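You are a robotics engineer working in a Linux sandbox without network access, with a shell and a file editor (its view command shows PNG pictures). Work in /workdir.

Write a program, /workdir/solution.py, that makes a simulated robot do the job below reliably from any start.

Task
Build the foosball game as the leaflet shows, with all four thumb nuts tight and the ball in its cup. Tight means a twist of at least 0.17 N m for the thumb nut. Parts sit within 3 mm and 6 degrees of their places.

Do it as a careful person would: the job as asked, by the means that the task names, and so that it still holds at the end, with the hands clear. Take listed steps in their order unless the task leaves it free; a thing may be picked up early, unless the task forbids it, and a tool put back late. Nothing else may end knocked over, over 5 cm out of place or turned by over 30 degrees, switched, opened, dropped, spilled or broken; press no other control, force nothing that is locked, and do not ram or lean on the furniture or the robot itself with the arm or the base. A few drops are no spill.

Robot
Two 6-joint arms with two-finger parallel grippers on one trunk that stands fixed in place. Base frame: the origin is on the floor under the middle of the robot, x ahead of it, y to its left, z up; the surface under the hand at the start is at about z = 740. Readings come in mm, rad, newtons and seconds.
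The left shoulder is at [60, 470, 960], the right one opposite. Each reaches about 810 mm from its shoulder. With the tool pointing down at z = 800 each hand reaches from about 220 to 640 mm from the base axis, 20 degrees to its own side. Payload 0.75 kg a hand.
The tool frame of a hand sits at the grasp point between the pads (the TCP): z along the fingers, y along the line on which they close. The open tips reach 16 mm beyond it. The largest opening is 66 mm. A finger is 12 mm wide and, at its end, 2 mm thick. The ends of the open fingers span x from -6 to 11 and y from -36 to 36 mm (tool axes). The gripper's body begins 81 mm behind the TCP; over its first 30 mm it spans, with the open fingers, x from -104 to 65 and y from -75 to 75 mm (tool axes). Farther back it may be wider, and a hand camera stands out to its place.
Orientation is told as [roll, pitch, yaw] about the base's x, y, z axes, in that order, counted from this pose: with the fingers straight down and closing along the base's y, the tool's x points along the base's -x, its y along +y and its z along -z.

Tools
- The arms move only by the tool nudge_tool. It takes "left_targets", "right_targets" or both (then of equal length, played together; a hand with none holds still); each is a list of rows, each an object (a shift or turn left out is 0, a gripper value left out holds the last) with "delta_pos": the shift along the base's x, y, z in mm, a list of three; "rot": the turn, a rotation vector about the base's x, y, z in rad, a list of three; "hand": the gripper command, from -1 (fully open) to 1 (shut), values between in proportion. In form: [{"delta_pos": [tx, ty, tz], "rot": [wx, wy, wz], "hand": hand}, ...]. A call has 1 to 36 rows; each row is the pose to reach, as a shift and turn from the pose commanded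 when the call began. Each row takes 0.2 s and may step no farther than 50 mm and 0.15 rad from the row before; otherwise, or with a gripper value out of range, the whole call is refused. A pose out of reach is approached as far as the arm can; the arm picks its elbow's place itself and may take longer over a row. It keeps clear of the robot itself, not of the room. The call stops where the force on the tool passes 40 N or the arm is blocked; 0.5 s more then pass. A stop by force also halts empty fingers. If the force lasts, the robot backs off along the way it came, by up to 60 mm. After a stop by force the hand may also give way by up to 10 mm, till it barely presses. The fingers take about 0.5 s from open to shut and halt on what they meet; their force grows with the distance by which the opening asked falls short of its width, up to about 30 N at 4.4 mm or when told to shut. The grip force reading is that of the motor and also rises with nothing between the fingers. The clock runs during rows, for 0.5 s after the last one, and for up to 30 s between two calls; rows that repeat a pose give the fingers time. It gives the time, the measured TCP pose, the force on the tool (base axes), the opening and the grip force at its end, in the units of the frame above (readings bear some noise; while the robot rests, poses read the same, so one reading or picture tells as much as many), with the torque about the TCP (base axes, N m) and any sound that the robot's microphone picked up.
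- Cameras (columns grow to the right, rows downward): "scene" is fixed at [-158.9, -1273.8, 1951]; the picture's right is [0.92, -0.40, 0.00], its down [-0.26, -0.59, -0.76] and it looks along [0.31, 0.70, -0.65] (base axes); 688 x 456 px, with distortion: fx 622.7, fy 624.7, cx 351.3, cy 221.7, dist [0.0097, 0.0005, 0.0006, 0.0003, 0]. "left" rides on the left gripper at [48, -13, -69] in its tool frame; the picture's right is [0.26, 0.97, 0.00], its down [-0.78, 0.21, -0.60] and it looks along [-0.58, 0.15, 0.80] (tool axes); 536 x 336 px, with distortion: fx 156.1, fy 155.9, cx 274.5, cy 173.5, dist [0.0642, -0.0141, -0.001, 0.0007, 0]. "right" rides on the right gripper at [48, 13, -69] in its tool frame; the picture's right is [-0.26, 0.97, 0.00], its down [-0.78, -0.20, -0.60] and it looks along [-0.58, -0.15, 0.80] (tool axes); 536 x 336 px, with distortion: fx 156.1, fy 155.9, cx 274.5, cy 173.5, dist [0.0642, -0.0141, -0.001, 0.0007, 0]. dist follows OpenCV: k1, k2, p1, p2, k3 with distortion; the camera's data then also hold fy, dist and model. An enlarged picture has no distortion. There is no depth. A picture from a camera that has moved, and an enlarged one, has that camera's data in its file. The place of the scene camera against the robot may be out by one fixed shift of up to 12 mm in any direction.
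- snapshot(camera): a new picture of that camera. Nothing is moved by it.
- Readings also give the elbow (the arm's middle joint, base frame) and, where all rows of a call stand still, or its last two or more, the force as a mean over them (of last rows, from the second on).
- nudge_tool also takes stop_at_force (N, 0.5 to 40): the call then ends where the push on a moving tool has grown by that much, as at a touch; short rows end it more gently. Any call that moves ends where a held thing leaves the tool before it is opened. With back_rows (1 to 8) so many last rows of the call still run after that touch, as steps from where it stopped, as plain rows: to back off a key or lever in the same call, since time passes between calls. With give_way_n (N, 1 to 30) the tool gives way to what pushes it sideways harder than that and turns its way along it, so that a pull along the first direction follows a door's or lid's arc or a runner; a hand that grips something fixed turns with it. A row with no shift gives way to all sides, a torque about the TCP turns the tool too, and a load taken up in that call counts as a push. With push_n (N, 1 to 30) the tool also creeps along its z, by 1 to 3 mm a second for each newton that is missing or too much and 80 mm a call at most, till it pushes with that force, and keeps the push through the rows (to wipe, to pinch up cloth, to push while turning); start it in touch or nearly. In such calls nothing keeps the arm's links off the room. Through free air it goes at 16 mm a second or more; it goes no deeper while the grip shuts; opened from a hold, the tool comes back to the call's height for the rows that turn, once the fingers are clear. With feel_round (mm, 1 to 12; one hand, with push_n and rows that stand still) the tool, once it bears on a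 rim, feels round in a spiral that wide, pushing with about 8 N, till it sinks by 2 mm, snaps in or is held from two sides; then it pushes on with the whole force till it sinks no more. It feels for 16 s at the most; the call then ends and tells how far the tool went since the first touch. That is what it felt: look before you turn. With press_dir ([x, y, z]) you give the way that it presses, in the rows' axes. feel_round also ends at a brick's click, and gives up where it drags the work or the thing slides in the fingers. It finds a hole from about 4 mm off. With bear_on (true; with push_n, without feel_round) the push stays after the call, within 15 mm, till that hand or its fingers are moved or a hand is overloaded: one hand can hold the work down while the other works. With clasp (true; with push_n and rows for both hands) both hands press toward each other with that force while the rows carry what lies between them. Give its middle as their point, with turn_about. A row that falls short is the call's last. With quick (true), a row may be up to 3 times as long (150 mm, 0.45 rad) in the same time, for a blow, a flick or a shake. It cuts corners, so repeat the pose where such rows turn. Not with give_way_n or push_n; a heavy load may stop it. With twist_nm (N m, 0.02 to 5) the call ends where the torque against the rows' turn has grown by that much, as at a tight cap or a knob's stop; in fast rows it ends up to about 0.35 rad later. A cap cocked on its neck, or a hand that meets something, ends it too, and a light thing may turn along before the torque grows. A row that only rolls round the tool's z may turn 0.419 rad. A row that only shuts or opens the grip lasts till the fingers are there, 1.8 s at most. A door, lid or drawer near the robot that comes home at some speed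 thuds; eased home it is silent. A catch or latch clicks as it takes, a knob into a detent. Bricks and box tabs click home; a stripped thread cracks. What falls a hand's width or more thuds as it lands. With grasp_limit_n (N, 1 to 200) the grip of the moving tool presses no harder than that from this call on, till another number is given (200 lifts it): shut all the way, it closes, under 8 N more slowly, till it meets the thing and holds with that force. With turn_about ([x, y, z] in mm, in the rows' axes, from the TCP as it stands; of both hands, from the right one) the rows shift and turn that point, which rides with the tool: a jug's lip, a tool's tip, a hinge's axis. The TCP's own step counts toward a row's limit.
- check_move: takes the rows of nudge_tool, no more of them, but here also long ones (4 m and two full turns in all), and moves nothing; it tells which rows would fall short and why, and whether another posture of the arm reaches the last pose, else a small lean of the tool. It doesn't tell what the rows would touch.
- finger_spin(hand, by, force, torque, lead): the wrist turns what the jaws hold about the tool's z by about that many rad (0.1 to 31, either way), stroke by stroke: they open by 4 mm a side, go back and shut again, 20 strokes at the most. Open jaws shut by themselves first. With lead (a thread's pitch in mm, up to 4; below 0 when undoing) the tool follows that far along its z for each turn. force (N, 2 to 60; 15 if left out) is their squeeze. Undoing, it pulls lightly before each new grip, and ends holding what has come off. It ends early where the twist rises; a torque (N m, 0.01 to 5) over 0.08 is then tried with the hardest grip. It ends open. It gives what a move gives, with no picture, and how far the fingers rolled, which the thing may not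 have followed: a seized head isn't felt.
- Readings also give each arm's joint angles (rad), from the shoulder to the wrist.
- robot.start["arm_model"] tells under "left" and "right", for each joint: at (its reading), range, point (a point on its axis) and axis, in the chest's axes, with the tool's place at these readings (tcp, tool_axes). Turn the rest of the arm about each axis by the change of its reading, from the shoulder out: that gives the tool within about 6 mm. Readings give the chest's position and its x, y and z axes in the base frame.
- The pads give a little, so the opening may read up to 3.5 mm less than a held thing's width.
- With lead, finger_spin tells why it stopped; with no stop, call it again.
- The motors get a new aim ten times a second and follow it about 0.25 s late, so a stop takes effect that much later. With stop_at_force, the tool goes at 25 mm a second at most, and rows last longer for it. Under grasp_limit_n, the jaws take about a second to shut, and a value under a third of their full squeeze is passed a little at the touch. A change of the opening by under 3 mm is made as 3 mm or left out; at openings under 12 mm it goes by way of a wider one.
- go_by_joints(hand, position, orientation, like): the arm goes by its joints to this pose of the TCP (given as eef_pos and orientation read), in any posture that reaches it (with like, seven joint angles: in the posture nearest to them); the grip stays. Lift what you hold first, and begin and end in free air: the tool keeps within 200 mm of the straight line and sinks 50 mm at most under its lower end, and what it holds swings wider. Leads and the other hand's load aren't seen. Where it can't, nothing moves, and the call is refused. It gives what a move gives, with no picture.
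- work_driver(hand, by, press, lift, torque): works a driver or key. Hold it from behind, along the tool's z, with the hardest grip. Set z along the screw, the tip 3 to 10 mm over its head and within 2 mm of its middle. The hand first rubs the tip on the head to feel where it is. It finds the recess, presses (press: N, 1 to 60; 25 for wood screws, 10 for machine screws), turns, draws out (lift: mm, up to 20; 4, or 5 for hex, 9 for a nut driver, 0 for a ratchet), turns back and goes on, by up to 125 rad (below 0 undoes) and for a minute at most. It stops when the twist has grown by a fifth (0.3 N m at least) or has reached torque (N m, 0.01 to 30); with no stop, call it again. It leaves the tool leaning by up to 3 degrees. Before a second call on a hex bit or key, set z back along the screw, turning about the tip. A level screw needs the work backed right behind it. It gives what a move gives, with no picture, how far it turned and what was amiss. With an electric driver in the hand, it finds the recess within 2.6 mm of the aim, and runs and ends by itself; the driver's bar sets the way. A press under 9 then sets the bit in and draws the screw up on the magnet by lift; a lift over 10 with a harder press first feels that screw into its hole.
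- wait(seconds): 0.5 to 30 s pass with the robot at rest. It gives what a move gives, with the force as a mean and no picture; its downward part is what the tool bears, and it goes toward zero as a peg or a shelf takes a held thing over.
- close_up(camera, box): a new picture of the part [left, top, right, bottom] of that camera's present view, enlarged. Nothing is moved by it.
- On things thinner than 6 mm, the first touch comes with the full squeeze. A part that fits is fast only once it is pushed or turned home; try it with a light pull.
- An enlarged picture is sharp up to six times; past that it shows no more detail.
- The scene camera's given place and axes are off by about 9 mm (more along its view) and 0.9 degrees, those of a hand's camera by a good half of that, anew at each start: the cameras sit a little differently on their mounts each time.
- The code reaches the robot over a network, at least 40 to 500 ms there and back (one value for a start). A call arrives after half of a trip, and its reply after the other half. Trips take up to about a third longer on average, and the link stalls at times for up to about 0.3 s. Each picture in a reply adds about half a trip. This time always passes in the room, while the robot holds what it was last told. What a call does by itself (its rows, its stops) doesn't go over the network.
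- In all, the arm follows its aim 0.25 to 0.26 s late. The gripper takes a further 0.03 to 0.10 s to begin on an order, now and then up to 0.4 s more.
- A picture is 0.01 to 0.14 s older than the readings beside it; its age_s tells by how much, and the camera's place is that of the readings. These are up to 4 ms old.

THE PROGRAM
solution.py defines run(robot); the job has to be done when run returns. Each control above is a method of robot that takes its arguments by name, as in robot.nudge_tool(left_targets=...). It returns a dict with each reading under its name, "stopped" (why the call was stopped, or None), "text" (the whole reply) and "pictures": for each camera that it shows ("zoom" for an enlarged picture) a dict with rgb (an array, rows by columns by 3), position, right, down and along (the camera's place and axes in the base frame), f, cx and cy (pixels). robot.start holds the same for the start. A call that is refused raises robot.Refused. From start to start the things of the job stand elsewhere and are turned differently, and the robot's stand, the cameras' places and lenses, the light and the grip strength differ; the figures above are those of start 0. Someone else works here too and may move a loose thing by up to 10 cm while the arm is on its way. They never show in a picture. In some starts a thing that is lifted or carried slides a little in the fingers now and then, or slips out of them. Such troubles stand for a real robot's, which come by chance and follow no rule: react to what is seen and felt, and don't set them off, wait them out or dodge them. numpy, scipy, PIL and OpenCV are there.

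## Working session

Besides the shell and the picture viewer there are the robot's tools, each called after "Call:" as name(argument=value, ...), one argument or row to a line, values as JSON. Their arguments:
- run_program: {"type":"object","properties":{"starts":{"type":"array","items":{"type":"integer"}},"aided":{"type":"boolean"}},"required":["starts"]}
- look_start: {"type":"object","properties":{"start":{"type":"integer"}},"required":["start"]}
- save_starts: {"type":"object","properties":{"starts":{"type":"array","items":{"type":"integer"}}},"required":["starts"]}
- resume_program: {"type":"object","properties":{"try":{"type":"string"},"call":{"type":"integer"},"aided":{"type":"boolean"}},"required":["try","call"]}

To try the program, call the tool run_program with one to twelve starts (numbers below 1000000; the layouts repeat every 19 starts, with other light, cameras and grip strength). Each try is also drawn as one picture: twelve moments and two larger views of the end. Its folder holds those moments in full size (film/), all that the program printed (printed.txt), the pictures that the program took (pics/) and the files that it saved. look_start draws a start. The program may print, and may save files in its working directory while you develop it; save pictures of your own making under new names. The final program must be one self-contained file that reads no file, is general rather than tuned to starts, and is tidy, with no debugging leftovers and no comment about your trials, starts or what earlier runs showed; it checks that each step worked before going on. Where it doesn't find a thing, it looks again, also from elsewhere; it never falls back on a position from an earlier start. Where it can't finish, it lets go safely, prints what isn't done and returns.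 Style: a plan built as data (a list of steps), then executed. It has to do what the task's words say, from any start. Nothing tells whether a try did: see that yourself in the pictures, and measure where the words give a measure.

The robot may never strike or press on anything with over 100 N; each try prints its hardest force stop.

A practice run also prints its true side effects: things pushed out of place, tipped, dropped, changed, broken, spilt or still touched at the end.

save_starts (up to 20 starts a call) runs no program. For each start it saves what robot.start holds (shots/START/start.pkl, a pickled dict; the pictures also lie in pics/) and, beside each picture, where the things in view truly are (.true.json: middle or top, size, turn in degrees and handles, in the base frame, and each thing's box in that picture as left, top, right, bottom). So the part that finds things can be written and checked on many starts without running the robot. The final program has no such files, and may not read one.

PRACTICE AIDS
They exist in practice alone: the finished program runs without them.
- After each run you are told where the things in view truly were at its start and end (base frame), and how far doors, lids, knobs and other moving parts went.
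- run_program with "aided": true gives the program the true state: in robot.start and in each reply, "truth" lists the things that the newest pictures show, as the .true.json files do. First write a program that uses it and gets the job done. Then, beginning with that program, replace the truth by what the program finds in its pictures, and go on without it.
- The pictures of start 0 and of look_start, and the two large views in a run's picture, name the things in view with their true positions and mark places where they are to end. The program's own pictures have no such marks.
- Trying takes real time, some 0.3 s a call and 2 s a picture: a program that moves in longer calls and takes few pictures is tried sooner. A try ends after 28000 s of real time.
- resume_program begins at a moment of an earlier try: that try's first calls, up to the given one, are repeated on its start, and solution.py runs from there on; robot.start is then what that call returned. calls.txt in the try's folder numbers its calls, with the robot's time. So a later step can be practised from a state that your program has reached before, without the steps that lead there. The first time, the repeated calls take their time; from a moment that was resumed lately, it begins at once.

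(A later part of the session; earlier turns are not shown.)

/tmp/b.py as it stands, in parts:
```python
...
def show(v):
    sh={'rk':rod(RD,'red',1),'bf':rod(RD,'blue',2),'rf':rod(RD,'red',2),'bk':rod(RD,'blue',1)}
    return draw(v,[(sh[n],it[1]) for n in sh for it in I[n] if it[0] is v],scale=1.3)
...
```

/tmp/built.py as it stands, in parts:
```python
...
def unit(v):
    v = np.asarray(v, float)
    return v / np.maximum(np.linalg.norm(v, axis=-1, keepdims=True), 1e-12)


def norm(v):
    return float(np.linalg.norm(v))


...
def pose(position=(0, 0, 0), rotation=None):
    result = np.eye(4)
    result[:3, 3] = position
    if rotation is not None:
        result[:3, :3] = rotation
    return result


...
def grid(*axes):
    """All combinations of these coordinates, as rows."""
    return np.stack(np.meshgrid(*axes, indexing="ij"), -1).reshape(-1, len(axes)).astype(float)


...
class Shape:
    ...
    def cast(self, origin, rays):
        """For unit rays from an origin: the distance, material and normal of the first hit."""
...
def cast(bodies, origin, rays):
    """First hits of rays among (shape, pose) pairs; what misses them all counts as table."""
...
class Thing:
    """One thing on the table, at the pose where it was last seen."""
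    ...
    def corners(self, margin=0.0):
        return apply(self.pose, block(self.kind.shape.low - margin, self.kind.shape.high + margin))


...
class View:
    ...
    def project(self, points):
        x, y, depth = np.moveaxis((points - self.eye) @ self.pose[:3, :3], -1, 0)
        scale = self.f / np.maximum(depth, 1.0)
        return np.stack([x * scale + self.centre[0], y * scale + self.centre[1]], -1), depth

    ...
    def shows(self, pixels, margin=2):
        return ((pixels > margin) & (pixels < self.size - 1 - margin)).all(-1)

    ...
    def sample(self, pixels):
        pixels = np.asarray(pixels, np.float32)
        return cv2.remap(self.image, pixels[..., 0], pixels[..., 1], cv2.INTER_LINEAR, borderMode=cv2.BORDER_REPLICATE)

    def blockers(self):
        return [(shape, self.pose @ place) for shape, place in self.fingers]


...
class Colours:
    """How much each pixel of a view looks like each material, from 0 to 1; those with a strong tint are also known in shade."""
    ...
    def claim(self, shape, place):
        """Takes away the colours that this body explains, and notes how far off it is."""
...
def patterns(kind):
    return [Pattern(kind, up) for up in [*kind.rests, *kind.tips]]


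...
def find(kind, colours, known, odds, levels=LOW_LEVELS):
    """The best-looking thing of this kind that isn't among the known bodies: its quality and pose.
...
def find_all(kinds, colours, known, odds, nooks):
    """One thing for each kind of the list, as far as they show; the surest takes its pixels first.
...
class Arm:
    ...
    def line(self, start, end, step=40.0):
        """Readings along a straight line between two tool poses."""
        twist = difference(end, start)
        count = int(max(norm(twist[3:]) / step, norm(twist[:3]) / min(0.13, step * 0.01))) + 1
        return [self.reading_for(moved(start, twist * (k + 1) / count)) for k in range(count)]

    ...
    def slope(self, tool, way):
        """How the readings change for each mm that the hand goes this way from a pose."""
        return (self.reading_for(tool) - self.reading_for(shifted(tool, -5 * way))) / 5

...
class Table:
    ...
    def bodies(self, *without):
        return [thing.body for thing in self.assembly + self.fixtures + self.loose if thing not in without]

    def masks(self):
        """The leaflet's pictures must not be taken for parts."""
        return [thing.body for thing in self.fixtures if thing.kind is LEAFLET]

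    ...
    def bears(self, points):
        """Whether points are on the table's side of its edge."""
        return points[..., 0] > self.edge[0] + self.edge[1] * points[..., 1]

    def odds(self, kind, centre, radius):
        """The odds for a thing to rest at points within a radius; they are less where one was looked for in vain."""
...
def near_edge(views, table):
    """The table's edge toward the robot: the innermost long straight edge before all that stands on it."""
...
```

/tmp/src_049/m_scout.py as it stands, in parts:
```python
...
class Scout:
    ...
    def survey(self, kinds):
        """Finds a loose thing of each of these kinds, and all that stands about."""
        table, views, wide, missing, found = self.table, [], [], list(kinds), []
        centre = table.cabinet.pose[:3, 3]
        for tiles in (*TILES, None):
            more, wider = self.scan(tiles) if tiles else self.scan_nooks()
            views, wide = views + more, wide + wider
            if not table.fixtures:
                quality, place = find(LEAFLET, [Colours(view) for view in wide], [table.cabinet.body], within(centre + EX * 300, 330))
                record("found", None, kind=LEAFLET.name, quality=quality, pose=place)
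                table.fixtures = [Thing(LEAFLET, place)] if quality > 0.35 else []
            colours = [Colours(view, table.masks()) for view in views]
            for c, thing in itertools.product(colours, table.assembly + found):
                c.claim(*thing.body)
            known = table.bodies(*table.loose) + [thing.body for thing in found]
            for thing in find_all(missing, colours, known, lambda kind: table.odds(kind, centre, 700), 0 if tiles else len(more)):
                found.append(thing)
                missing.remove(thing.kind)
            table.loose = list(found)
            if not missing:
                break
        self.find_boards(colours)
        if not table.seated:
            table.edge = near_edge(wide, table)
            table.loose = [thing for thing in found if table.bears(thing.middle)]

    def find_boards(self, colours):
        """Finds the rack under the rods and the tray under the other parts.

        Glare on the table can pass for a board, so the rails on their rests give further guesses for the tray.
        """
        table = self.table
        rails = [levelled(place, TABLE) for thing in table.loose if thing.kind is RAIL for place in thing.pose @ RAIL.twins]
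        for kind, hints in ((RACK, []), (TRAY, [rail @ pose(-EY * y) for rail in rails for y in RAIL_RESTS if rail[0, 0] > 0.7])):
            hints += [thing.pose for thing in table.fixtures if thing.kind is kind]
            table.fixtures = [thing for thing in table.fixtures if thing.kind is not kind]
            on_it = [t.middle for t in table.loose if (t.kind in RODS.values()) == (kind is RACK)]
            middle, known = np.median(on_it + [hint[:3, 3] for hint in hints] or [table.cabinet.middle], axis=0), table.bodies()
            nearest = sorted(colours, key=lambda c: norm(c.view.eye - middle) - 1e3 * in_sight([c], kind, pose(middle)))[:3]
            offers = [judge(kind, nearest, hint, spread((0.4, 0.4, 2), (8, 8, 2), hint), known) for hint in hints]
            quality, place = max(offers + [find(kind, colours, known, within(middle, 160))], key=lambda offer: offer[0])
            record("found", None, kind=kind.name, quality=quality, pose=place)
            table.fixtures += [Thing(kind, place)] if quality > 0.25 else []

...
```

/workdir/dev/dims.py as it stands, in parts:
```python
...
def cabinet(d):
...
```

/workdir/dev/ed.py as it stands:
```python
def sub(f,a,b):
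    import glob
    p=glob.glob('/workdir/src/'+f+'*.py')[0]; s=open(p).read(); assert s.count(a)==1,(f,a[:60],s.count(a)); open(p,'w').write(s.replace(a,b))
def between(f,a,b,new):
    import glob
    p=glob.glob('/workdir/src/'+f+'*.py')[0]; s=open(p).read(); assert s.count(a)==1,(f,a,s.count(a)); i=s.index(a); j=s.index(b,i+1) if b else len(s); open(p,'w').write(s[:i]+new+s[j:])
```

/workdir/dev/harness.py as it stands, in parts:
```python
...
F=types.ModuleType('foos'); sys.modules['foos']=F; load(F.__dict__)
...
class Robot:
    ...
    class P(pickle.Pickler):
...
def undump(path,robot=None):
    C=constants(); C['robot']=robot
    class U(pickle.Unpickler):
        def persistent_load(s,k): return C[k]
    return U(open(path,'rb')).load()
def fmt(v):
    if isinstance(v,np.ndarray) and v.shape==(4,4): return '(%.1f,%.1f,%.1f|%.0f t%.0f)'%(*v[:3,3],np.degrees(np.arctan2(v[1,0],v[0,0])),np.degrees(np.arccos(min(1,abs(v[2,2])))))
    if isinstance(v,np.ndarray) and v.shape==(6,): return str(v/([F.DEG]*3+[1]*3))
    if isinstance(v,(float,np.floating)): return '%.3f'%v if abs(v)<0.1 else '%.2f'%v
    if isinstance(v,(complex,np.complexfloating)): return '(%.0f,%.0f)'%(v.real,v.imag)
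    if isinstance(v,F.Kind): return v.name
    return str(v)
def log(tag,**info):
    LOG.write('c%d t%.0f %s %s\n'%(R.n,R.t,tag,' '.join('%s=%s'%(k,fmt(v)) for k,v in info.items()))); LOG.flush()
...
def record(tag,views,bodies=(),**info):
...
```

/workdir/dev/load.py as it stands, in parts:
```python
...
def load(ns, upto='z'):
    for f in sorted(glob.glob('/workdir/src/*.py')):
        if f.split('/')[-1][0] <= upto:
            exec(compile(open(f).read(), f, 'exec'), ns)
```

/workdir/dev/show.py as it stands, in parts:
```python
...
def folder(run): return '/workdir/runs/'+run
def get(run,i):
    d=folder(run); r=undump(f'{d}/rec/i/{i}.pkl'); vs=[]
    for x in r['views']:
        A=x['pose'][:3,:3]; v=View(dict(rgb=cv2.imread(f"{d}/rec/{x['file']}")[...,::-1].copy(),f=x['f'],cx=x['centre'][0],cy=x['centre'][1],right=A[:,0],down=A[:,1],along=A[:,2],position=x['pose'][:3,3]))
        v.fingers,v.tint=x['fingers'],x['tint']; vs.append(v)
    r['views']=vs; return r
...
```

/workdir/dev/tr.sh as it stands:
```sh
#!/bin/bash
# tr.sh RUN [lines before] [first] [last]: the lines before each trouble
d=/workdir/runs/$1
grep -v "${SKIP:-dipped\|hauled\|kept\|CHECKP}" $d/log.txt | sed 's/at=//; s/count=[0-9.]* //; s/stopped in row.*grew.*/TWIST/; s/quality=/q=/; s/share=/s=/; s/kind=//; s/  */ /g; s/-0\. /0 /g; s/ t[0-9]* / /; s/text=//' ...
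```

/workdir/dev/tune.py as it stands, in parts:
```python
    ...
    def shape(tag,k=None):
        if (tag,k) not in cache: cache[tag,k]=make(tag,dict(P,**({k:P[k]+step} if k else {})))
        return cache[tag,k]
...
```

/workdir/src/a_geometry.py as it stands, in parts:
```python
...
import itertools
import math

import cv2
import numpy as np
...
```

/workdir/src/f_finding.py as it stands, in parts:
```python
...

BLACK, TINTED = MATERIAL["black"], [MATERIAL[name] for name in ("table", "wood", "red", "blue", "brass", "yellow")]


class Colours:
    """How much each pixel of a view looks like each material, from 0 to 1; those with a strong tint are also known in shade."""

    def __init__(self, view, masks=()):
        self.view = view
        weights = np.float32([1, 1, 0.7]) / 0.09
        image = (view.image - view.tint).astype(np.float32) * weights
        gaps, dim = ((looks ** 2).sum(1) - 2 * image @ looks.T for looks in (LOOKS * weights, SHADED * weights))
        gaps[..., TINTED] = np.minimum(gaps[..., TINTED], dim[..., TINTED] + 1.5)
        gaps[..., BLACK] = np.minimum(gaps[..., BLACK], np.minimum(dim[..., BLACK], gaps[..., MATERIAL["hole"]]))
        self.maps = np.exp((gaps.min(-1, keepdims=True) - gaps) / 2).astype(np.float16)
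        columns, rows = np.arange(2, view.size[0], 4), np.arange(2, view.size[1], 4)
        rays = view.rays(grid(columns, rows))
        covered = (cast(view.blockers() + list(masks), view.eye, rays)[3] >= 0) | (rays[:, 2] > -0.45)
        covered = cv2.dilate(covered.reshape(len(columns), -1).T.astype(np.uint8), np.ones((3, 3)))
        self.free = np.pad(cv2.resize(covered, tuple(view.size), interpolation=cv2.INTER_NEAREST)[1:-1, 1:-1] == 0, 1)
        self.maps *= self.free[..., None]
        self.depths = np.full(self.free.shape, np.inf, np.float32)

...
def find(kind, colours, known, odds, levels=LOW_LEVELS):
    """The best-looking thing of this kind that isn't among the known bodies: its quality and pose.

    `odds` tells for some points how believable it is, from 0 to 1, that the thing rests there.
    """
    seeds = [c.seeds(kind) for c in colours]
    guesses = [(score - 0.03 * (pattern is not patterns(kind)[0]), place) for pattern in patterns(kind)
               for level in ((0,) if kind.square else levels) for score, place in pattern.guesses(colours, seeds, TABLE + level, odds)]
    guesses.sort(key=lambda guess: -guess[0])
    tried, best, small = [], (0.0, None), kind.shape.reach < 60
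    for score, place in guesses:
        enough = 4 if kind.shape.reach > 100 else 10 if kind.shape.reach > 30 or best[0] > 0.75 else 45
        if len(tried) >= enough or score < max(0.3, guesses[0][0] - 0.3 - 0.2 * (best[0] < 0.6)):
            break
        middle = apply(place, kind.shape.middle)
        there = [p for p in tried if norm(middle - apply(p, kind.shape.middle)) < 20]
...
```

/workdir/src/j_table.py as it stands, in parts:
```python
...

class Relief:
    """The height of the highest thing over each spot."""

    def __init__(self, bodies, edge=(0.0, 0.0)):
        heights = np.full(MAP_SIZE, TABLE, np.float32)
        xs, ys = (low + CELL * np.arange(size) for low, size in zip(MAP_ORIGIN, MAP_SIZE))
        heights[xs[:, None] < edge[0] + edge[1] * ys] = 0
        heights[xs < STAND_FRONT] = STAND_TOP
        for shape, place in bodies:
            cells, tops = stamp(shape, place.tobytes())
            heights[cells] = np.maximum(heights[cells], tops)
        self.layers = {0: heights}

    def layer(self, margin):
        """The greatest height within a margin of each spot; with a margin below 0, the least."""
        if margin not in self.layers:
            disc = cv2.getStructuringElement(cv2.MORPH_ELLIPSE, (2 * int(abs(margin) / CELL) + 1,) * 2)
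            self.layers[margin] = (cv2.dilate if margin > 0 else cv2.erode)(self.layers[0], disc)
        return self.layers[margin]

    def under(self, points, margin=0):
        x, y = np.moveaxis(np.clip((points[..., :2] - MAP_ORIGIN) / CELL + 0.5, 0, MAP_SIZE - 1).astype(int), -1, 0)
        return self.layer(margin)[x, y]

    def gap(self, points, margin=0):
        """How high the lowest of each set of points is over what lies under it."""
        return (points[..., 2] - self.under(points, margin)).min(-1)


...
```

View /tmp/m.png

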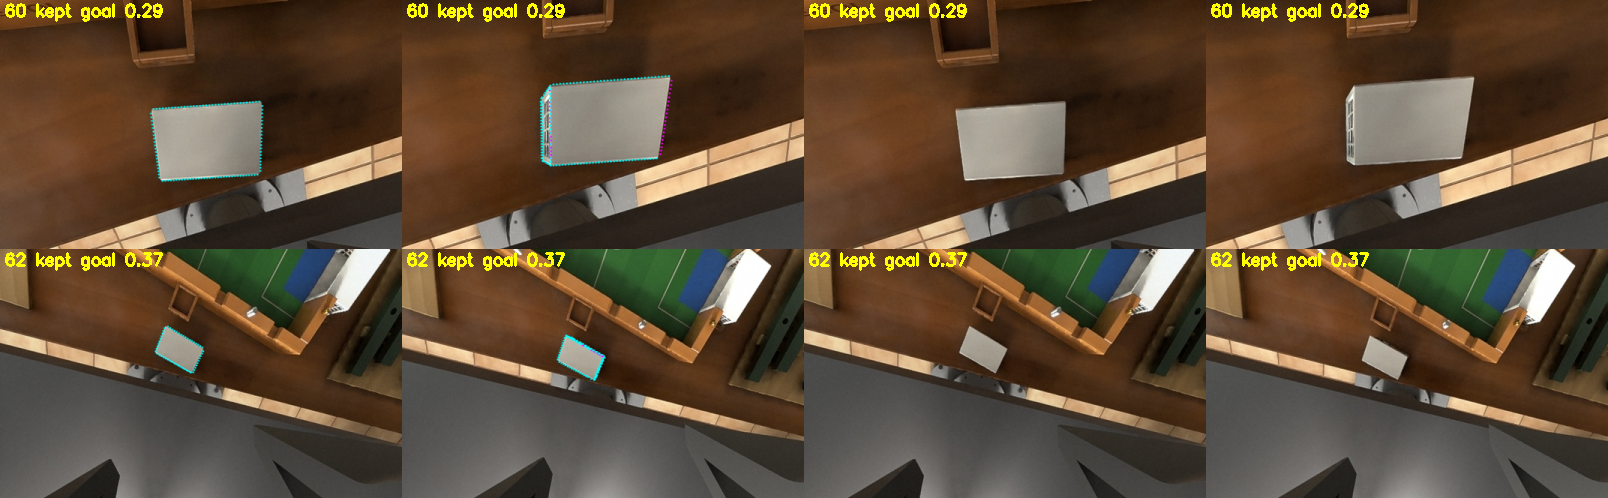

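```bash
cd /workdir && sed -n 1,62p src/e_vision.py; for s in 37 38 39; do SKIP='dipped\|hauled\|CHECKP' dev/tr.sh 049_start$s 4 1 1; done
```

```text
# ---------------------------------------------------------------- pictures

def features(rgb):
    """Red against green, blue against green, and brightness, all as logarithms."""
    r, g, b = np.moveaxis(np.log(np.asarray(rgb, np.float32) + 10), -1, 0)
    return np.stack([r - g, b - g, (r + g + b) / 5], -1)


LOOKS, SHADED = (features(light * np.array(list(COLOURS.values()))) for light in (1.0, 0.5))


class View:
    """One picture, without distortion, and the pose of its camera (x right, y down, z along)."""

    def __init__(self, picture):
        rgb = np.asarray(picture["rgb"])
        self.f, self.centre = float(picture["f"]), np.array([picture["cx"], picture["cy"]], float)
        self.size = np.array(rgb.shape[1::-1])
        if np.any(picture.get("dist", 0)):
            given = np.array([[self.f, 0, self.centre[0]], [0, picture.get("fy", self.f), self.centre[1]], [0, 0, 1]])
            wanted = np.array([[self.f, 0, self.centre[0]], [0, self.f, self.centre[1]], [0, 0, 1]])
            maps = cv2.initUndistortRectifyMap(given, np.asarray(picture["dist"], float), None, wanted,
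                                               tuple(self.size), cv2.CV_32FC1)
            rgb = cv2.remap(rgb, *maps, cv2.INTER_LINEAR, borderMode=cv2.BORDER_REPLICATE)
        self.rgb = rgb
        self.image = features(cv2.GaussianBlur(rgb.astype(np.float32), (0, 0), 0.7))
        axes = np.array([picture["right"], picture["down"], picture["along"]], float).T
        self.pose = pose(picture["position"], Rotation.from_matrix(axes).as_matrix())
        self.fingers, self.tint = [], np.zeros(3)

    @property
    def eye(self):
        return self.pose[:3, 3]

    def project(self, points):
        x, y, depth = np.moveaxis((points - self.eye) @ self.pose[:3, :3], -1, 0)
        scale = self.f / np.maximum(depth, 1.0)
        return np.stack([x * scale + self.centre[0], y * scale + self.centre[1]], -1), depth

    def rays(self, pixels):
        flat = (np.asarray(pixels, float) - self.centre) / self.f
        return unit(np.concatenate([flat, np.ones(flat.shape[:-1] + (1,))], -1) @ self.pose[:3, :3].T)

    def on_level(self, pixels, height):
        rays = self.rays(pixels)
        return self.eye + rays * ((height - self.eye[2]) / np.minimum(rays[..., 2:], -0.02))

    def shows(self, pixels, margin=2):
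        return ((pixels > margin) & (pixels < self.size - 1 - margin)).all(-1)

    def may_show(self, points, reach):
        """Whether anything within some reach of these points is in the picture."""
        pixels, depth = self.project(points)
        return self.shows(pixels, -1.5 * reach * self.f / np.maximum(depth, 1.0)[..., None])

    def sample(self, pixels):
        pixels = np.asarray(pixels, np.float32)
        return cv2.remap(self.image, pixels[..., 0], pixels[..., 1], cv2.INTER_LINEAR, borderMode=cv2.BORDER_REPLICATE)

    def blockers(self):
        return [(shape, self.pose @ place) for shape, place in self.fingers]
c276 #76 kept goal q=0.12 (733.3,-621.2,768.5|-165 t58)
c276 #77 refound goal q=0.25 (763.5,-615.8,752.8|86 t58)
c280 #78 kept goal q=0.24 (732.6,-629.4,746.9|-175 t44)
c280 #79 refound goal q=0.27 (732.6,-629.4,746.9|-175 t44)
c280 trouble the goal is not where it was
--
c167 #51 kept goal q=0.32 (465.0,614.8,743.5|180 t15)
c167 #52 refound goal q=0.35 (465.0,614.8,743.5|180 t15)
c171 #53 kept goal q=0.088 (456.7,609.5,739.1|179 t13)
c171 #54 refound goal q=0.49 (567.0,600.0,740.8|-92 t17)
c171 trouble the goal is not where it was
--
c188 #44 kept goal q=0.085 (630.7,647.8,732.6|90 t15)
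c188 #45 refound goal q=0.21 (670.7,685.5,759.5|-168 t40)
c192 #46 kept goal q=0.15 (620.6,643.7,762.6|90 t14)
c192 #47 refound goal q=0.22 (671.2,689.6,757.4|-67 t51)
c192 trouble the goal is not where it was
--
```

```bash
cd /workdir && grep -H "found goal\|found kind=goal" runs/049_start3[789]/log.txt runs/049_start45/log.txt | sed 's/runs.049_//; s/.log.txt//' | cut -c1-120 | head -30; python3 dev/show.py 049_start37 76n,049_start38:51n,049_start39:44n 0.9
```

```text
start37:c61 t108 found kind=goal quality=0.91 pose=(485.7,-398.4,751.1|-86 t1)
start37:c61 t108 found kind=goal quality=0.62 pose=(727.8,-621.5,770.8|-162 t50)
start37:c276 t497 #77 refound kind=goal quality=0.25 at=(763.5,-615.8,752.8|86 t58)
start37:c280 t506 #79 refound kind=goal quality=0.27 at=(732.6,-629.4,746.9|-175 t44)
start37:c306 t554 found kind=goal quality=0.86 pose=(480.0,-333.2,750.4|-86 t2)
start38:c61 t117 found kind=goal quality=0.89 pose=(376.6,-405.5,746.2|91 t2)
start38:c61 t117 found kind=goal quality=0.70 pose=(469.2,605.0,751.6|179 t17)
start38:c167 t323 #52 refound kind=goal quality=0.35 at=(465.0,614.8,743.5|180 t15)
start38:c171 t331 #54 refound kind=goal quality=0.49 at=(567.0,600.0,740.8|-92 t17)
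start38:c222 t457 found kind=goal quality=0.88 pose=(377.5,-342.5,749.5|90 t1)
start39:c61 t115 found kind=goal quality=0.84 pose=(424.4,-356.1,748.3|-91 t1)
start39:c61 t115 found kind=goal quality=0.75 pose=(632.0,655.1,745.2|90 t22)
start39:c188 t367 #45 refound kind=goal quality=0.21 at=(670.7,685.5,759.5|-168 t40)
start39:c192 t376 #47 refound kind=goal quality=0.22 at=(671.2,689.6,757.4|-67 t51)
start39:c218 t426 found kind=goal quality=0.85 pose=(423.3,-356.5,752.4|-91 t1)
start39:c218 t426 found kind=goal quality=0.84 pose=(424.1,-289.9,751.1|-90 t1)
start39:c255 t526 #69 refound kind=goal quality=0.84 at=(324.8,-6.9,770.3|-32 t2)
start45:c61 t111 found kind=goal quality=0.88 pose=(371.3,-406.5,747.1|90 t2)
start45:c61 t111 found kind=goal quality=0.81 pose=(371.9,-320.7,754.1|91 t25)
start45:c150 t282 #50 refound kind=goal quality=0.82 at=(371.8,-341.2,749.8|-90 t1)
start45:c180 t338 #61 refound kind=goal quality=0.32 at=(219.8,14.4,741.1|-14 t1)
start45:c184 t345 #63 refound kind=goal quality=0.40 at=(219.5,13.8,745.4|-13 t1)
start45:c281 t590 found kind=goal quality=0.58 pose=(554.2,603.0,740.8|-90 t15)
start45:c288 t639 #103 refound kind=goal quality=0.33 at=(578.2,639.1,780.2|-94 t28)
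start45:c292 t647 #105 refound kind=goal quality=0.51 at=(588.4,600.6,746.0|-92 t21)
start45:c318 t692 found kind=goal quality=0.61 pose=(545.9,-652.3,757.1|-75 t60)
start45:c532 t1073 #152 refound kind=goal quality=0.27 at=(631.3,-637.6,737.6|172 t26)
start45:c536 t1082 #154 refound kind=goal quality=0.30 at=(791.3,-625.3,746.0|90 t6)
start45:c728 t1593 found kind=goal quality=0.60 pose=(405.1,-672.5,780.9|18 t55)
start45:c735 t1626 #232 refound kind=goal quality=0.33 at=(388.4,-666.1,782.1|116 t50)
```

View /tmp/m.png

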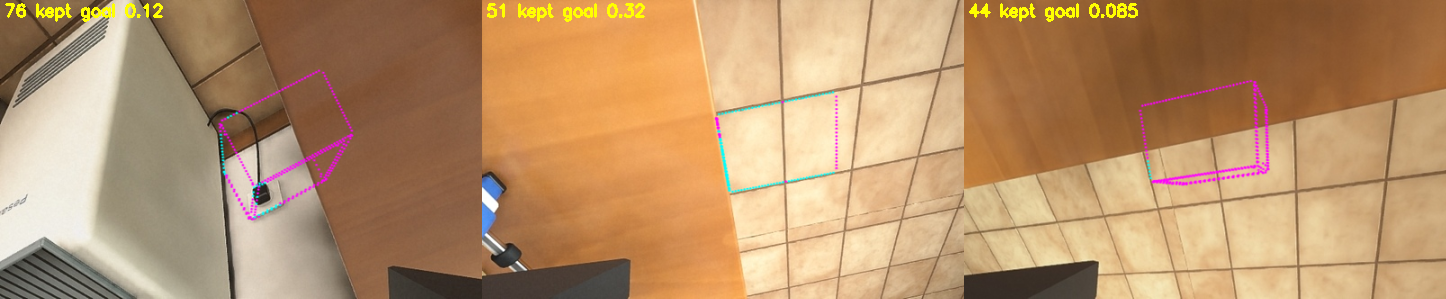

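```bash
cd /workdir && cat > /tmp/t11.py <<'E'
import sys; A=sys.argv[1:]; sys.argv=['x']; exec(open('/workdir/dev/show.py').read().split("if __name__")[0])
import re
F.record=lambda *a,**k:None
J=F.judge
def judge2(kind,colours,place,doubt,known):
    q,p=J(kind,colours,place,doubt,known); print('   ',len(colours),fmt(place),'->%.2f'%q,fmt(p)); return q,p
for run in A[0].split(','):
    L=open(folder(run)+'/log.txt').read().split('CHECKPOINT')[0]; ck=min(int(x.split('ck')[-1][:-4]) for x in glob.glob(folder(run)+'/ck*'))
    T=undump(folder(run)+'/ck%d.pkl'%ck).table; T.phantoms=[]
    ids=re.findall(r'#(\d+) tile',L); print(ids)
    views=[get(run,int(i))['views'][0] for i in ids]
    colours=[Colours(v,T.masks()) for v in views]
    for c in colours: c.claim(*T.cabinet.body)
    known=[T.cabinet.body]+[t.body for t in T.fixtures[:1]]; T.edge=(STAND_FRONT,0.); T.fixtures=T.fixtures[:1]; T.loose=[]
    for k in range(2):
        F.judge=judge2 if k else J
        q,p=find(GOAL,colours,known,T.odds(GOAL,T.cabinet.pose[:3,3],700)); print(run,'%.2f'%q,fmt(p))
        known.append((GOAL.shape,p))
        for c in colours: c.claim(*known[-1])
E
python3 /tmp/t11.py 049_start38,049_start37
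```

```text
['17', '18', '19', '20', '21', '22', '23', '24']
049_start38 0.88 (376.5,-405.9,747.0|-89 t2)
    3 (374.2,596.5,779.9|180 t48) ->0.34 (374.4,598.9,782.7|-164 t59)
    3 (445.0,-676.8,765.9|-145 t48) ->0.24 (448.6,-681.8,766.2|-134 t50)
    3 (385.3,607.1,751.9|-180 t48) ->0.53 (388.9,604.9,768.6|-163 t46)
    1 (388.9,604.9,768.6|-163 t46) ->0.51 (387.9,603.2,774.7|-163 t47)
    3 (497.5,-624.1,765.9|29 t48) ->0.27 (492.8,-633.2,769.7|34 t52)
    3 (501.3,-643.0,779.9|17 t48) ->0.32 (501.7,-635.5,775.9|20 t47)
    3 (387.8,580.8,765.9|-157 t48) ->0.57 (388.1,603.3,772.8|-163 t48)
    1 (388.1,603.3,772.8|-163 t48) ->0.50 (387.4,602.6,776.9|-162 t49)
    3 (454.1,-689.3,751.9|-145 t48) ->0.29 (468.1,-707.5,748.3|-126 t63)
    3 (485.0,-606.4,779.9|40 t48) ->0.26 (482.1,-614.6,774.5|39 t42)
    3 (464.9,601.3,740.0|-180 t0) ->0.56 (469.2,605.0,751.7|179 t17)
    1 (469.2,605.0,751.7|179 t17) ->0.67 (468.4,609.8,754.5|178 t21)
    3 (426.8,-658.2,779.9|-157 t48) ->0.36 (427.1,-648.0,765.7|-174 t48)
049_start38 0.67 (469.2,605.0,751.7|179 t17)
['17', '18', '19', '20', '21', '22', '23', '24']
049_start37 0.91 (485.7,-398.2,751.1|-86 t1)
    3 (636.7,-570.8,751.9|64 t48) ->0.28 (638.6,-571.8,754.9|69 t48)
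    3 (690.8,-583.1,765.9|64 t48) ->0.27 (685.9,-593.6,764.4|67 t48)
    3 (611.3,-556.4,779.9|75 t48) ->0.40 (641.0,-576.1,774.4|83 t46)
    1 (641.0,-576.1,774.4|83 t46) ->0.40 (643.5,-577.6,772.4|84 t46)
    3 (706.4,-644.7,765.9|-87 t48) ->0.47 (713.3,-644.0,769.7|-113 t67)
    1 (713.3,-644.0,769.7|-113 t67) ->0.48 (713.3,-643.9,769.8|-115 t67)
    3 (580.4,-621.6,779.9|-134 t48) ->0.33 (586.7,-623.0,788.1|-124 t42)
    3 (630.1,-571.2,779.9|64 t48) ->0.35 (645.1,-575.4,770.9|85 t50)
    3 (682.5,-632.7,779.9|-87 t48) ->0.38 (679.8,-633.6,786.8|-91 t53)
    3 (612.1,-638.9,765.9|-122 t48) ->0.39 (655.4,-639.7,735.7|-121 t28)
    3 (683.8,-631.1,779.9|85 t48) ->0.43 (692.4,-640.6,787.1|86 t70)
    1 (692.4,-640.6,787.1|86 t70) ->0.43 (695.4,-641.0,786.8|81 t71)
    3 (656.6,-575.3,765.9|52 t48) ->0.41 (647.3,-579.7,768.2|85 t46)
    1 (647.3,-579.7,768.2|85 t46) ->0.41 (647.2,-580.0,768.6|85 t46)
049_start37 0.48 (713.3,-644.0,769.7|-113 t67)
```

```bash
cd /workdir && cat > /tmp/t12.py <<'E'
import sys; A=sys.argv[1:]; sys.argv=['x']; exec(open('/workdir/dev/show.py').read().split("if __name__")[0])
import re
ims=[];labs=[]
for run in A[0].split(','):
    L=open(folder(run)+'/log.txt').read().split('CHECKPOINT')[0]
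    views=[get(run,int(i))['views'][0] for i in re.findall(r'#(\d+) tile',L)]
    xs=np.arange(1000,100,-4.);ys=np.arange(900,-900,-4.); P=np.c_[grid(xs,ys),np.full(len(xs)*len(ys),TABLE)]
    acc=np.zeros((len(P),3));n=np.zeros(len(P))
    for v in views:
        px,d=v.project(P); ok=v.shows(px)&(d>0); ok[ok]&=cast(v.blockers(),v.eye,unit(P[ok]-v.eye))[3]<0
        acc[ok]+=v.rgb[px[ok,1].astype(int),px[ok,0].astype(int)]; n+=ok
    im=(acc/np.maximum(n,1)[:,None]).reshape(len(xs),len(ys),3).astype(np.uint8).copy()
    for y in (560,-560): cv2.line(im,(int((900-y)/4),0),(int((900-y)/4),300),(0,255,255),1)
    cv2.putText(im,run[9:],(5,20),0,0.7,(255,255,0),2); ims.append(im)
while len(ims)%3: ims.append(ims[0]*0)
cv2.imwrite('/tmp/m.png',np.vstack([np.hstack(ims[k:k+3]) for k in range(0,len(ims),3)])[...,::-1])
E
python3 /tmp/t12.py $(ls runs | grep 049_ | tr '\n' ',' | sed 's/,$//')
```

```text
(no output)
```

View /tmp/m.png

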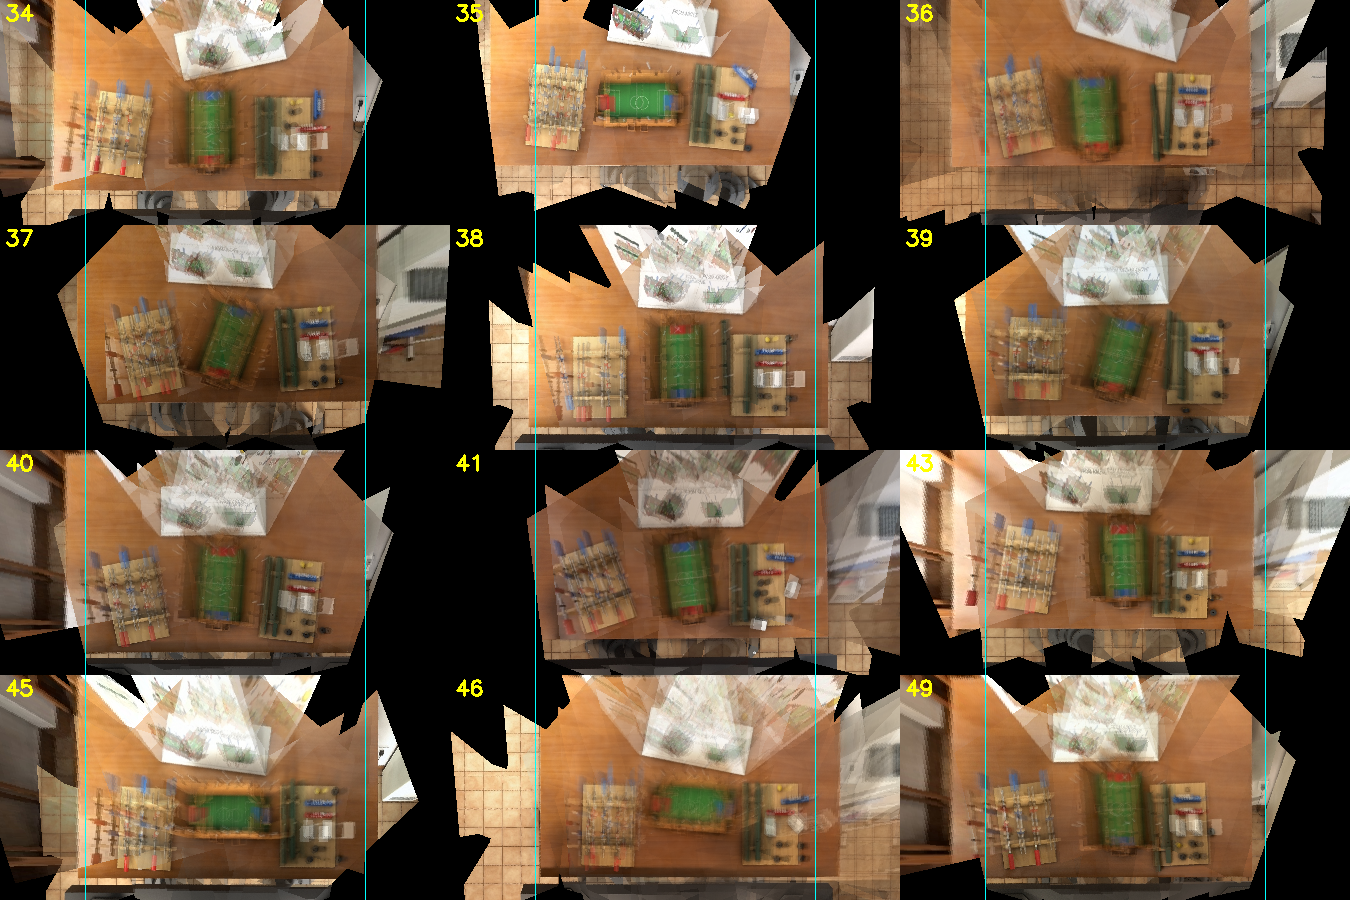

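```bash
cd /workdir && grep -n "edge" src/[j-o]*.py | grep -v "edges\|near_edge(views" | cut -c1-170; cat > /tmp/e5.py <<'E'
exec(open('/workdir/dev/ed.py').read())
between('m_','def near_edge(views, table):','def mesh_of','''def border(views, table, inward):
    """An edge of the table: the innermost long straight edge beyond all the large things that stand on it."""
    along = np.cross(EZ, inward)
    feet = np.vstack([thing.corners() for thing in [table.cabinet] + table.fixtures + table.loose if thing.kind.shape.reach > 70])
    gaps, slopes = grid(np.arange(14, 290, 3.0), np.arange(-0.14, 0.141, 0.014)).T
    normals, marks = inward - np.outer(slopes, along), np.arange((feet @ along).min(), (feet @ along).max(), 20)
    offsets = (normals @ feet.T).min(1) - gaps
    depths = offsets[:, None] + np.outer(slopes, marks)
    points, steps, counts = depths[..., None] * inward + np.outer(marks, along) + EZ * TABLE, 0.0, 6.0
    for view in views:
        before, after = (view.project(points + inward * side)[0] for side in (-6, 6))
        seen = view.shows(before) & view.shows(after)
        steps = steps + (np.tanh((view.sample(after) - view.sample(before)) / 0.3) * seen[..., None]).sum(1)
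        counts = counts + seen.sum(1)
    scores, middles = np.linalg.norm(steps, axis=1) / counts, depths.mean(1)
    inner = middles[scores >= max(0.6 * scores.max(), min(0.25, scores.max()))].max()
    best = np.argmax(scores * (np.abs(middles - inner) < 14))
    record("edge", None, normal=normals[best], offset=offsets[best], gap=gaps[best], score=scores[best], top=scores.max())
    return np.r_[normals[best, :2], offsets[best]] if scores[best] > 0.2 else np.r_[inward[:2], (feet @ inward).min()]


''')
E
python3 /tmp/e5.py; cat > /tmp/t13.py <<'E'
import sys; A=sys.argv[1:]; sys.argv=['x']; exec(open('/workdir/dev/show.py').read().split("if __name__")[0])
import re
for d in sorted(sum((glob.glob('/workdir/runs/%s_start*'%p) for p in A[0].split(',')),[])):
    run=d.split('/')[-1]
    L=open(folder(run)+'/log.txt').read().split('CHECKPOINT')[0]; cks=[int(x.split('ck')[-1][:-4]) for x in glob.glob(folder(run)+'/ck*')]
    ids=re.findall(r'#(\d+) tile',L)[:8]
    if not ids or not cks: continue
    T=undump(folder(run)+'/ck%d.pkl'%min(cks)).table; out=[]
    F.record=lambda t,v,**k: out.append('%4.0f s%5.2f g%3.0f q%.2f/%.2f'%(k['offset']*(k['normal'].sum()>0)*2-k['offset'],k['normal'][np.argsort(np.abs(k['normal']))[1]],k['gap'],k['score'],k['top']))
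    views=[get(run,int(i))['views'][0] for i in ids]
    b=[border(views,T,u) for u in (EX,-EY,EY)]
    print(run[:3],'%2d'%(int(run[9:])%19),'old %3.0f'%T.edge[0],' | '.join(out),'width %.0f'%(-b[1][2]-b[2][2]+500*(b[1][0]+b[2][0])))
E
python3 /tmp/t13.py 048,049
```

```text
src/j_table.py:23:    def __init__(self, bodies, edge=(0.0, 0.0)):
src/j_table.py:26:        heights[xs[:, None] < edge[0] + edge[1] * ys] = 0
src/j_table.py:50:    """All that is known to be on the table, and its near edge: x at y = 0, and its slope."""
src/j_table.py:53:        self.cabinet, self.edge = Thing(FRAME, cabinet), (STAND_FRONT, 0.0)
src/j_table.py:68:        return Relief(self.bodies(*without), self.edge)
src/j_table.py:71:        """Whether points are on the table's side of its edge."""
src/j_table.py:72:        return points[..., 0] > self.edge[0] + self.edge[1] * points[..., 1]
src/l_station.py:107:    """What it costs that the cabinet, with its rods, comes near other things or near the table's edge."""
src/l_station.py:119:        self.edge, self.maps = table.edge, []
src/l_station.py:131:        inset = (feet.real - self.edge[0] - self.edge[1] * feet.imag).min(1)
src/m_scout.py:18:    """The table's edge toward the robot: the innermost long straight edge before all that stands on it."""
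src/m_scout.py:36:    record("edge", None, line=lines[best], score=scores[best], top=scores.max())
src/m_scout.py:192:            table.edge = near_edge(wide, table)
048 14 old 247  242 s-0.00 g 32 q0.54/0.54 |  515 s 0.07 g 41 q0.51/0.59 | -554 s 0.00 g167 q0.69/0.69 width 1104
048 15 old 241  238 s-0.00 g 47 q0.40/0.40 |  627 s 0.04 g 89 q0.30/0.32 | -507 s 0.00 g167 q0.54/0.54 width 1155
048 16 old 343  348 s-0.00 g 44 q0.52/0.52 |  738 s-0.00 g137 q0.64/0.64 | -459 s 0.00 g 86 q0.52/0.52 width 1197
048 17 old 343  341 s 0.01 g 14 q0.38/0.38 |  683 s 0.01 g143 q0.43/0.43 | -491 s 0.01 g158 q0.51/0.51 width 1188
048 18 old 292  291 s-0.00 g 17 q0.37/0.37 |  575 s 0.03 g155 q0.92/0.92 | -614 s-0.01 g167 q0.70/0.70 width 1196
048  0 old 190  188 s-0.00 g 41 q0.67/0.67 |  585 s-0.00 g107 q0.67/0.67 | -613 s-0.01 g167 q0.92/0.92 width 1191
048  2 old 193  195 s 0.01 g 26 q0.42/0.42 |  635 s 0.01 g149 q0.44/0.50 | -322 s 0.11 g140 q0.29/0.29 width 1020
048  4 old 244  244 s-0.00 g 17 q0.39/0.39 |  590 s-0.01 g134 q0.31/0.45 | -607 s 0.00 g167 q0.61/0.61 width 1190
048  6 old 193  188 s-0.00 g 20 q0.39/0.39 |  630 s 0.01 g161 q0.44/0.46 | -551 s 0.01 g164 q0.65/0.65 width 1195
048  9 old 343  154 s-0.01 g188 q0.29/0.37 |  530 s 0.07 g140 q0.46/0.46 | -601 s 0.01 g167 q0.58/0.58 width 1172
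049 15 old 238  238 s-0.00 g 47 q0.39/0.39 |  702 s-0.01 g149 q0.37/0.37 | -503 s 0.01 g167 q0.64/0.64 width 1205
049 16 old 340  342 s-0.00 g 56 q0.48/0.48 |  738 s-0.00 g131 q0.73/0.73 | -458 s 0.00 g155 q0.57/0.57 width 1196
049 17 old 340  340 s 0.01 g 14 q0.44/0.44 |  685 s 0.01 g143 q0.34/0.34 | -495 s 0.00 g152 q0.39/0.39 width 1187
049 18 old 292  294 s 0.01 g 20 q0.61/0.61 |  574 s 0.03 g155 q0.74/0.74 | -614 s-0.01 g167 q0.69/0.69 width 1194
049  0 old 193  189 s-0.00 g 41 q0.64/0.64 |  542 s 0.06 g 95 q0.41/0.49 | -617 s-0.03 g161 q0.52/0.56 width 1173
049  1 old 241  237 s-0.00 g 32 q0.48/0.48 |  606 s 0.06 g152 q0.82/0.82 | -556 s 0.00 g167 q0.62/0.62 width 1190
049  2 old 193  191 s-0.00 g 23 q0.55/0.55 |  631 s-0.00 g137 q0.38/0.50 | -564 s-0.01 g170 q0.67/0.67 width 1188
049  3 old 247  248 s 0.01 g 23 q0.48/0.48 |  540 s-0.11 g 17 q0.09/0.09 | -621 s-0.03 g170 q0.59/0.59 width 1066
049  5 old 286  289 s-0.00 g 41 q0.40/0.40 |  690 s-0.00 g 83 q0.50/0.55 | -506 s 0.00 g170 q0.56/0.56 width 1196
049  7 old 187  185 s-0.00 g 32 q0.67/0.67 |  580 s 0.01 g146 q0.37/0.41 | -600 s 0.01 g164 q0.93/0.93 width 1195
049  8 old 193  192 s-0.00 g 41 q0.62/0.62 |  536 s-0.00 g158 q0.94/0.94 | -656 s 0.00 g167 q0.64/0.64 width 1192
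049 11 old 193  192 s 0.01 g 26 q0.48/0.48 |  695 s-0.00 g161 q0.58/0.58 | -506 s 0.00 g173 q0.48/0.48 width 1201
```

```bash
cd /workdir && cat > /tmp/e6.py <<'E'
exec(open('/workdir/dev/ed.py').read())
sub('j_','''class Relief:
    """The height of the highest thing over each spot."""

    def __init__(self, bodies, edge=(0.0, 0.0)):
        heights = np.full(MAP_SIZE, TABLE, np.float32)
        xs, ys = (low + CELL * np.arange(size) for low, size in zip(MAP_ORIGIN, MAP_SIZE))
        heights[xs[:, None] < edge[0] + edge[1] * ys] = 0
''','''def inset(borders, x, y):
    """How far points are within the table's borders, each of which is a normal and an offset."""
    return functools.reduce(np.minimum, (a * x + b * y - offset for a, b, offset in borders))


class Relief:
    """The height of the highest thing over each spot."""

    def __init__(self, bodies, borders=((1, 0, 0),)):
        heights = np.full(MAP_SIZE, TABLE, np.float32)
        xs, ys = (low + CELL * np.arange(size, dtype=np.float32) for low, size in zip(MAP_ORIGIN, MAP_SIZE))
        heights[inset(borders, xs[:, None], ys) < 0] = 0
''')
sub('j_','''on the table, and its near edge: x at y = 0, and its slope."""''','''on the table, and its borders."""''')
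sub('j_','''self.cabinet, self.edge = Thing(FRAME, cabinet), (STAND_FRONT, 0.0)''','''self.cabinet, self.borders = Thing(FRAME, cabinet), [(1, 0, STAND_FRONT)]''')
sub('j_','''self.bodies(*without), self.edge)''','''self.bodies(*without), self.borders)''')
sub('j_','''        """Whether points are on the table's side of its edge."""
        return points[..., 0] > self.edge[0] + self.edge[1] * points[..., 1]
''','''        return inset(self.borders, points[..., 0], points[..., 1]) > 0
''')
sub('l_','''self.edge, self.maps = table.edge, []''','''self.borders, self.maps = table.borders, []''')
sub('l_','''        inset = (feet.real - self.edge[0] - self.edge[1] * feet.imag).min(1)
        return np.max(worst, axis=0) + np.interp(inset, (-100, 0, 8, 20), (200, 5, 0.6, 0))''','''        return np.max(worst, axis=0) + np.interp(inset(self.borders, feet.real, feet.imag).min(1), (-100, 0, 8, 20), (200, 5, 0.6, 0))''')
between('m_','''            for thing in find_all(missing, colours''','''    def find_boards''','''            found += find_all(missing, colours, known, lambda kind: table.odds(kind, centre, 700), 0 if tiles else len(more))
            table.loose = list(found)
            self.find_boards(colours)
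            if not table.seated:
                table.borders = [border(wide, table, EX), border(views, table, EY), border(views, table, -EY)]
                table.loose = found = [thing for thing in found if table.bears(thing.middle)]
            missing = list((Counter(kinds) - Counter(thing.kind for thing in found)).elements())
            if not missing:
                break

''')
sub('a_','import math\n','import math\nfrom collections import Counter\n')
sub('f_','''for pattern in patterns(kind)
               for level in''','''for pattern in patterns(kind)[:len(kind.rests) if levels is LOW_LEVELS else None]
               for level in''')
sub('f_','''        self.maps = np.exp(''','''        gaps[..., WHITE] = np.min([gaps[..., WHITE], gaps[..., MATERIAL["net"]] + SHADE_PRICE, dim[..., WHITE] + 1.5], axis=0)
        self.maps = np.exp(''')
sub('f_','''BLACK, TINTED = MATERIAL["black"], [MATERIAL[name] for name in ("table", "wood", "red", "blue", "brass", "yellow")]
''','''BLACK, WHITE, SHADE_PRICE = MATERIAL["black"], MATERIAL["white"], 0.6
TINTED = [MATERIAL[name] for name in ("table", "wood", "red", "blue", "brass", "yellow")]
''')
sub('f_','''those with a strong tint are also known in shade.''','''most are also known in shade.''')
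E
python3 /tmp/e6.py; sed -n '/def survey/,/def refit/p' src/m_scout.py
```

```text
    def survey(self, kinds):
        """Finds a loose thing of each of these kinds, and all that stands about."""
        table, views, wide, missing, found = self.table, [], [], list(kinds), []
        centre = table.cabinet.pose[:3, 3]
        for tiles in (*TILES, None):
            more, wider = self.scan(tiles) if tiles else self.scan_nooks()
            views, wide = views + more, wide + wider
            if not table.fixtures:
                quality, place = find(LEAFLET, [Colours(view) for view in wide], [table.cabinet.body], within(centre + EX * 300, 330))
                record("found", None, kind=LEAFLET.name, quality=quality, pose=place)
                table.fixtures = [Thing(LEAFLET, place)] if quality > 0.35 else []
            colours = [Colours(view, table.masks()) for view in views]
            for c, thing in itertools.product(colours, table.assembly + found):
                c.claim(*thing.body)
            known = table.bodies(*table.loose) + [thing.body for thing in found]
            found += find_all(missing, colours, known, lambda kind: table.odds(kind, centre, 700), 0 if tiles else len(more))
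            table.loose = list(found)
            self.find_boards(colours)
            if not table.seated:
                table.borders = [border(wide, table, EX), border(views, table, EY), border(views, table, -EY)]
                table.loose = found = [thing for thing in found if table.bears(thing.middle)]
            missing = list((Counter(kinds) - Counter(thing.kind for thing in found)).elements())
            if not missing:
                break

    def find_boards(self, colours):
        """Finds the rack under the rods and the tray under the other parts.

        Glare on the table can pass for a board, so the rails on their rests give further guesses for the tray.
        """
        table = self.table
        rails = [levelled(place, TABLE) for thing in table.loose if thing.kind is RAIL for place in thing.pose @ RAIL.twins]
        for kind, hints in ((RACK, []), (TRAY, [rail @ pose(-EY * y) for rail in rails for y in RAIL_RESTS if rail[0, 0] > 0.7])):
            hints += [thing.pose for thing in table.fixtures if thing.kind is kind]
            table.fixtures = [thing for thing in table.fixtures if thing.kind is not kind]
            on_it = [t.middle for t in table.loose if (t.kind in RODS.values()) == (kind is RACK)]
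            middle, known = np.median(on_it + [hint[:3, 3] for hint in hints] or [table.cabinet.middle], axis=0), table.bodies()
            nearest = sorted(colours, key=lambda c: norm(c.view.eye - middle) - 1e3 * in_sight([c], kind, pose(middle)))[:3]
            offers = [judge(kind, nearest, hint, spread((0.4, 0.4, 2), (8, 8, 2), hint), known) for hint in hints]
            quality, place = max(offers + [find(kind, colours, known, within(middle, 160))], key=lambda offer: offer[0])
            record("found", None, kind=kind.name, quality=quality, pose=place)
            table.fixtures += [Thing(kind, place)] if quality > 0.25 else []

    def refit(self, views, thing, doubt, weakest=0.0):
```

```bash
cd /workdir && cat > dev/t_first.py <<'E'
"""t_first.py RUNS [expr]: first pass of the survey on recorded tiles, against the layout's truth"""
import sys; A=sys.argv[1:]; sys.argv=['x']; exec(open('/workdir/dev/show.py').read().split("if __name__")[0])
import re,json
if len(A)>1: exec(A[1],F.__dict__)
Q={}
def rec(tag,v,**k):
    if tag=='found' and isinstance(k['kind'],Kind): Q[k['pose'].tobytes()]=k['quality']
F.record=rec
for d in sorted(sum((glob.glob('/workdir/runs/%s*'%p) for p in A[0].split(',')),[])):
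    run=d.split('/')[-1]
    L=open(folder(run)+'/log.txt').read().split('CHECKPOINT')[0]; cks=[int(x.split('ck')[-1][:-4]) for x in glob.glob(folder(run)+'/ck*')]
    ids=re.findall(r'#(\d+) tile',L)[:8]
    if not ids or not cks: continue
    T=undump(folder(run)+'/ck%d.pkl'%min(cks)).table; T.phantoms=[]; T.borders=[(1,0,STAND_FRONT)]; T.fixtures=T.fixtures[:1]; T.loose=[]
    TT=json.load(open(glob.glob('/workdir/shots/%d/pics/*scene.true.json'%(int(run[9:])%19))[0])); TT=TT['things'] if isinstance(TT,dict) else TT
    colours=[Colours(get(run,int(i))['views'][0],T.masks()) for i in ids]
    for c in colours: c.claim(*T.cabinet.body)
    kinds=[s.kind for s in PLAN]; t0=time.time()
    found=find_all(kinds,colours,T.bodies(),lambda k:T.odds(k,T.cabinet.pose[:3,3],700),0); out=[]
    for t in found:
        kinds.remove(t.kind); name={'rail':'side rail','ball':'yellow ball'}.get(t.kind.name,t.kind.name)
        dd=min([norm((np.array(x['centre'])-t.middle)[:2]) for x in TT if x['name']==name] or [999])
        if dd>22: out.append('!%s %.2f %s'%(t.kind.name,Q[t.pose.tobytes()],fmt(t.pose)))
    print(run[:3],'%2d'%(int(run[9:])%19),'goals',' '.join('%.2f t%s'%(Q[t.pose.tobytes()],fmt(t.pose).split(' t')[1][:-1]) for t in found if t.kind is GOAL),'miss',[k.name for k in kinds],' '.join(out),'%.0fs'%(time.time()-t0),flush=True)
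E
(timeout 570 python3 dev/t_first.py 049 > /tmp/a.out 2>&1 &) ; timeout 570 python3 dev/t_first.py 048 > /tmp/b.out 2>&1; sleep 45; cat /tmp/a.out /tmp/b.out
```

```text
Traceback (most recent call last):
  File "/workdir/dev/t_first.py", line 15, in <module>
    TT=json.load(open(glob.glob('/workdir/shots/%d/pics/*scene.true.json'%(int(run[9:])%19))[0])); TT=TT['things'] if isinstance(TT,dict) else TT
                      ~~~~~~~~~~~~~~~~~~~~~~~~~~~~~~~~~~~~~~~~~~~~~~~~~~~~~~~~~~~~~~~~~~~~~~^^^
IndexError: list index out of range
Traceback (most recent call last):
  File "/workdir/dev/t_first.py", line 15, in <module>
    TT=json.load(open(glob.glob('/workdir/shots/%d/pics/*scene.true.json'%(int(run[9:])%19))[0])); TT=TT['things'] if isinstance(TT,dict) else TT
                      ~~~~~~~~~~~~~~~~~~~~~~~~~~~~~~~~~~~~~~~~~~~~~~~~~~~~~~~~~~~~~~~~~~~~~~^^^
IndexError: list index out of range
```

Call:
save_starts(
  starts=[14,15,16,17,18],
)

```text
shots/14: start.pkl, pics/000_scene.true.json, pics/000_right.true.json, pics/000_left.true.json
shots/15: start.pkl, pics/000_scene.true.json, pics/000_right.true.json, pics/000_left.true.json
shots/16: start.pkl, pics/000_scene.true.json, pics/000_right.true.json, pics/000_left.true.json
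shots/17: start.pkl, pics/000_scene.true.json, pics/000_right.true.json, pics/000_left.true.json
shots/18: start.pkl, pics/000_scene.true.json, pics/000_right.true.json, pics/000_left.true.json
```

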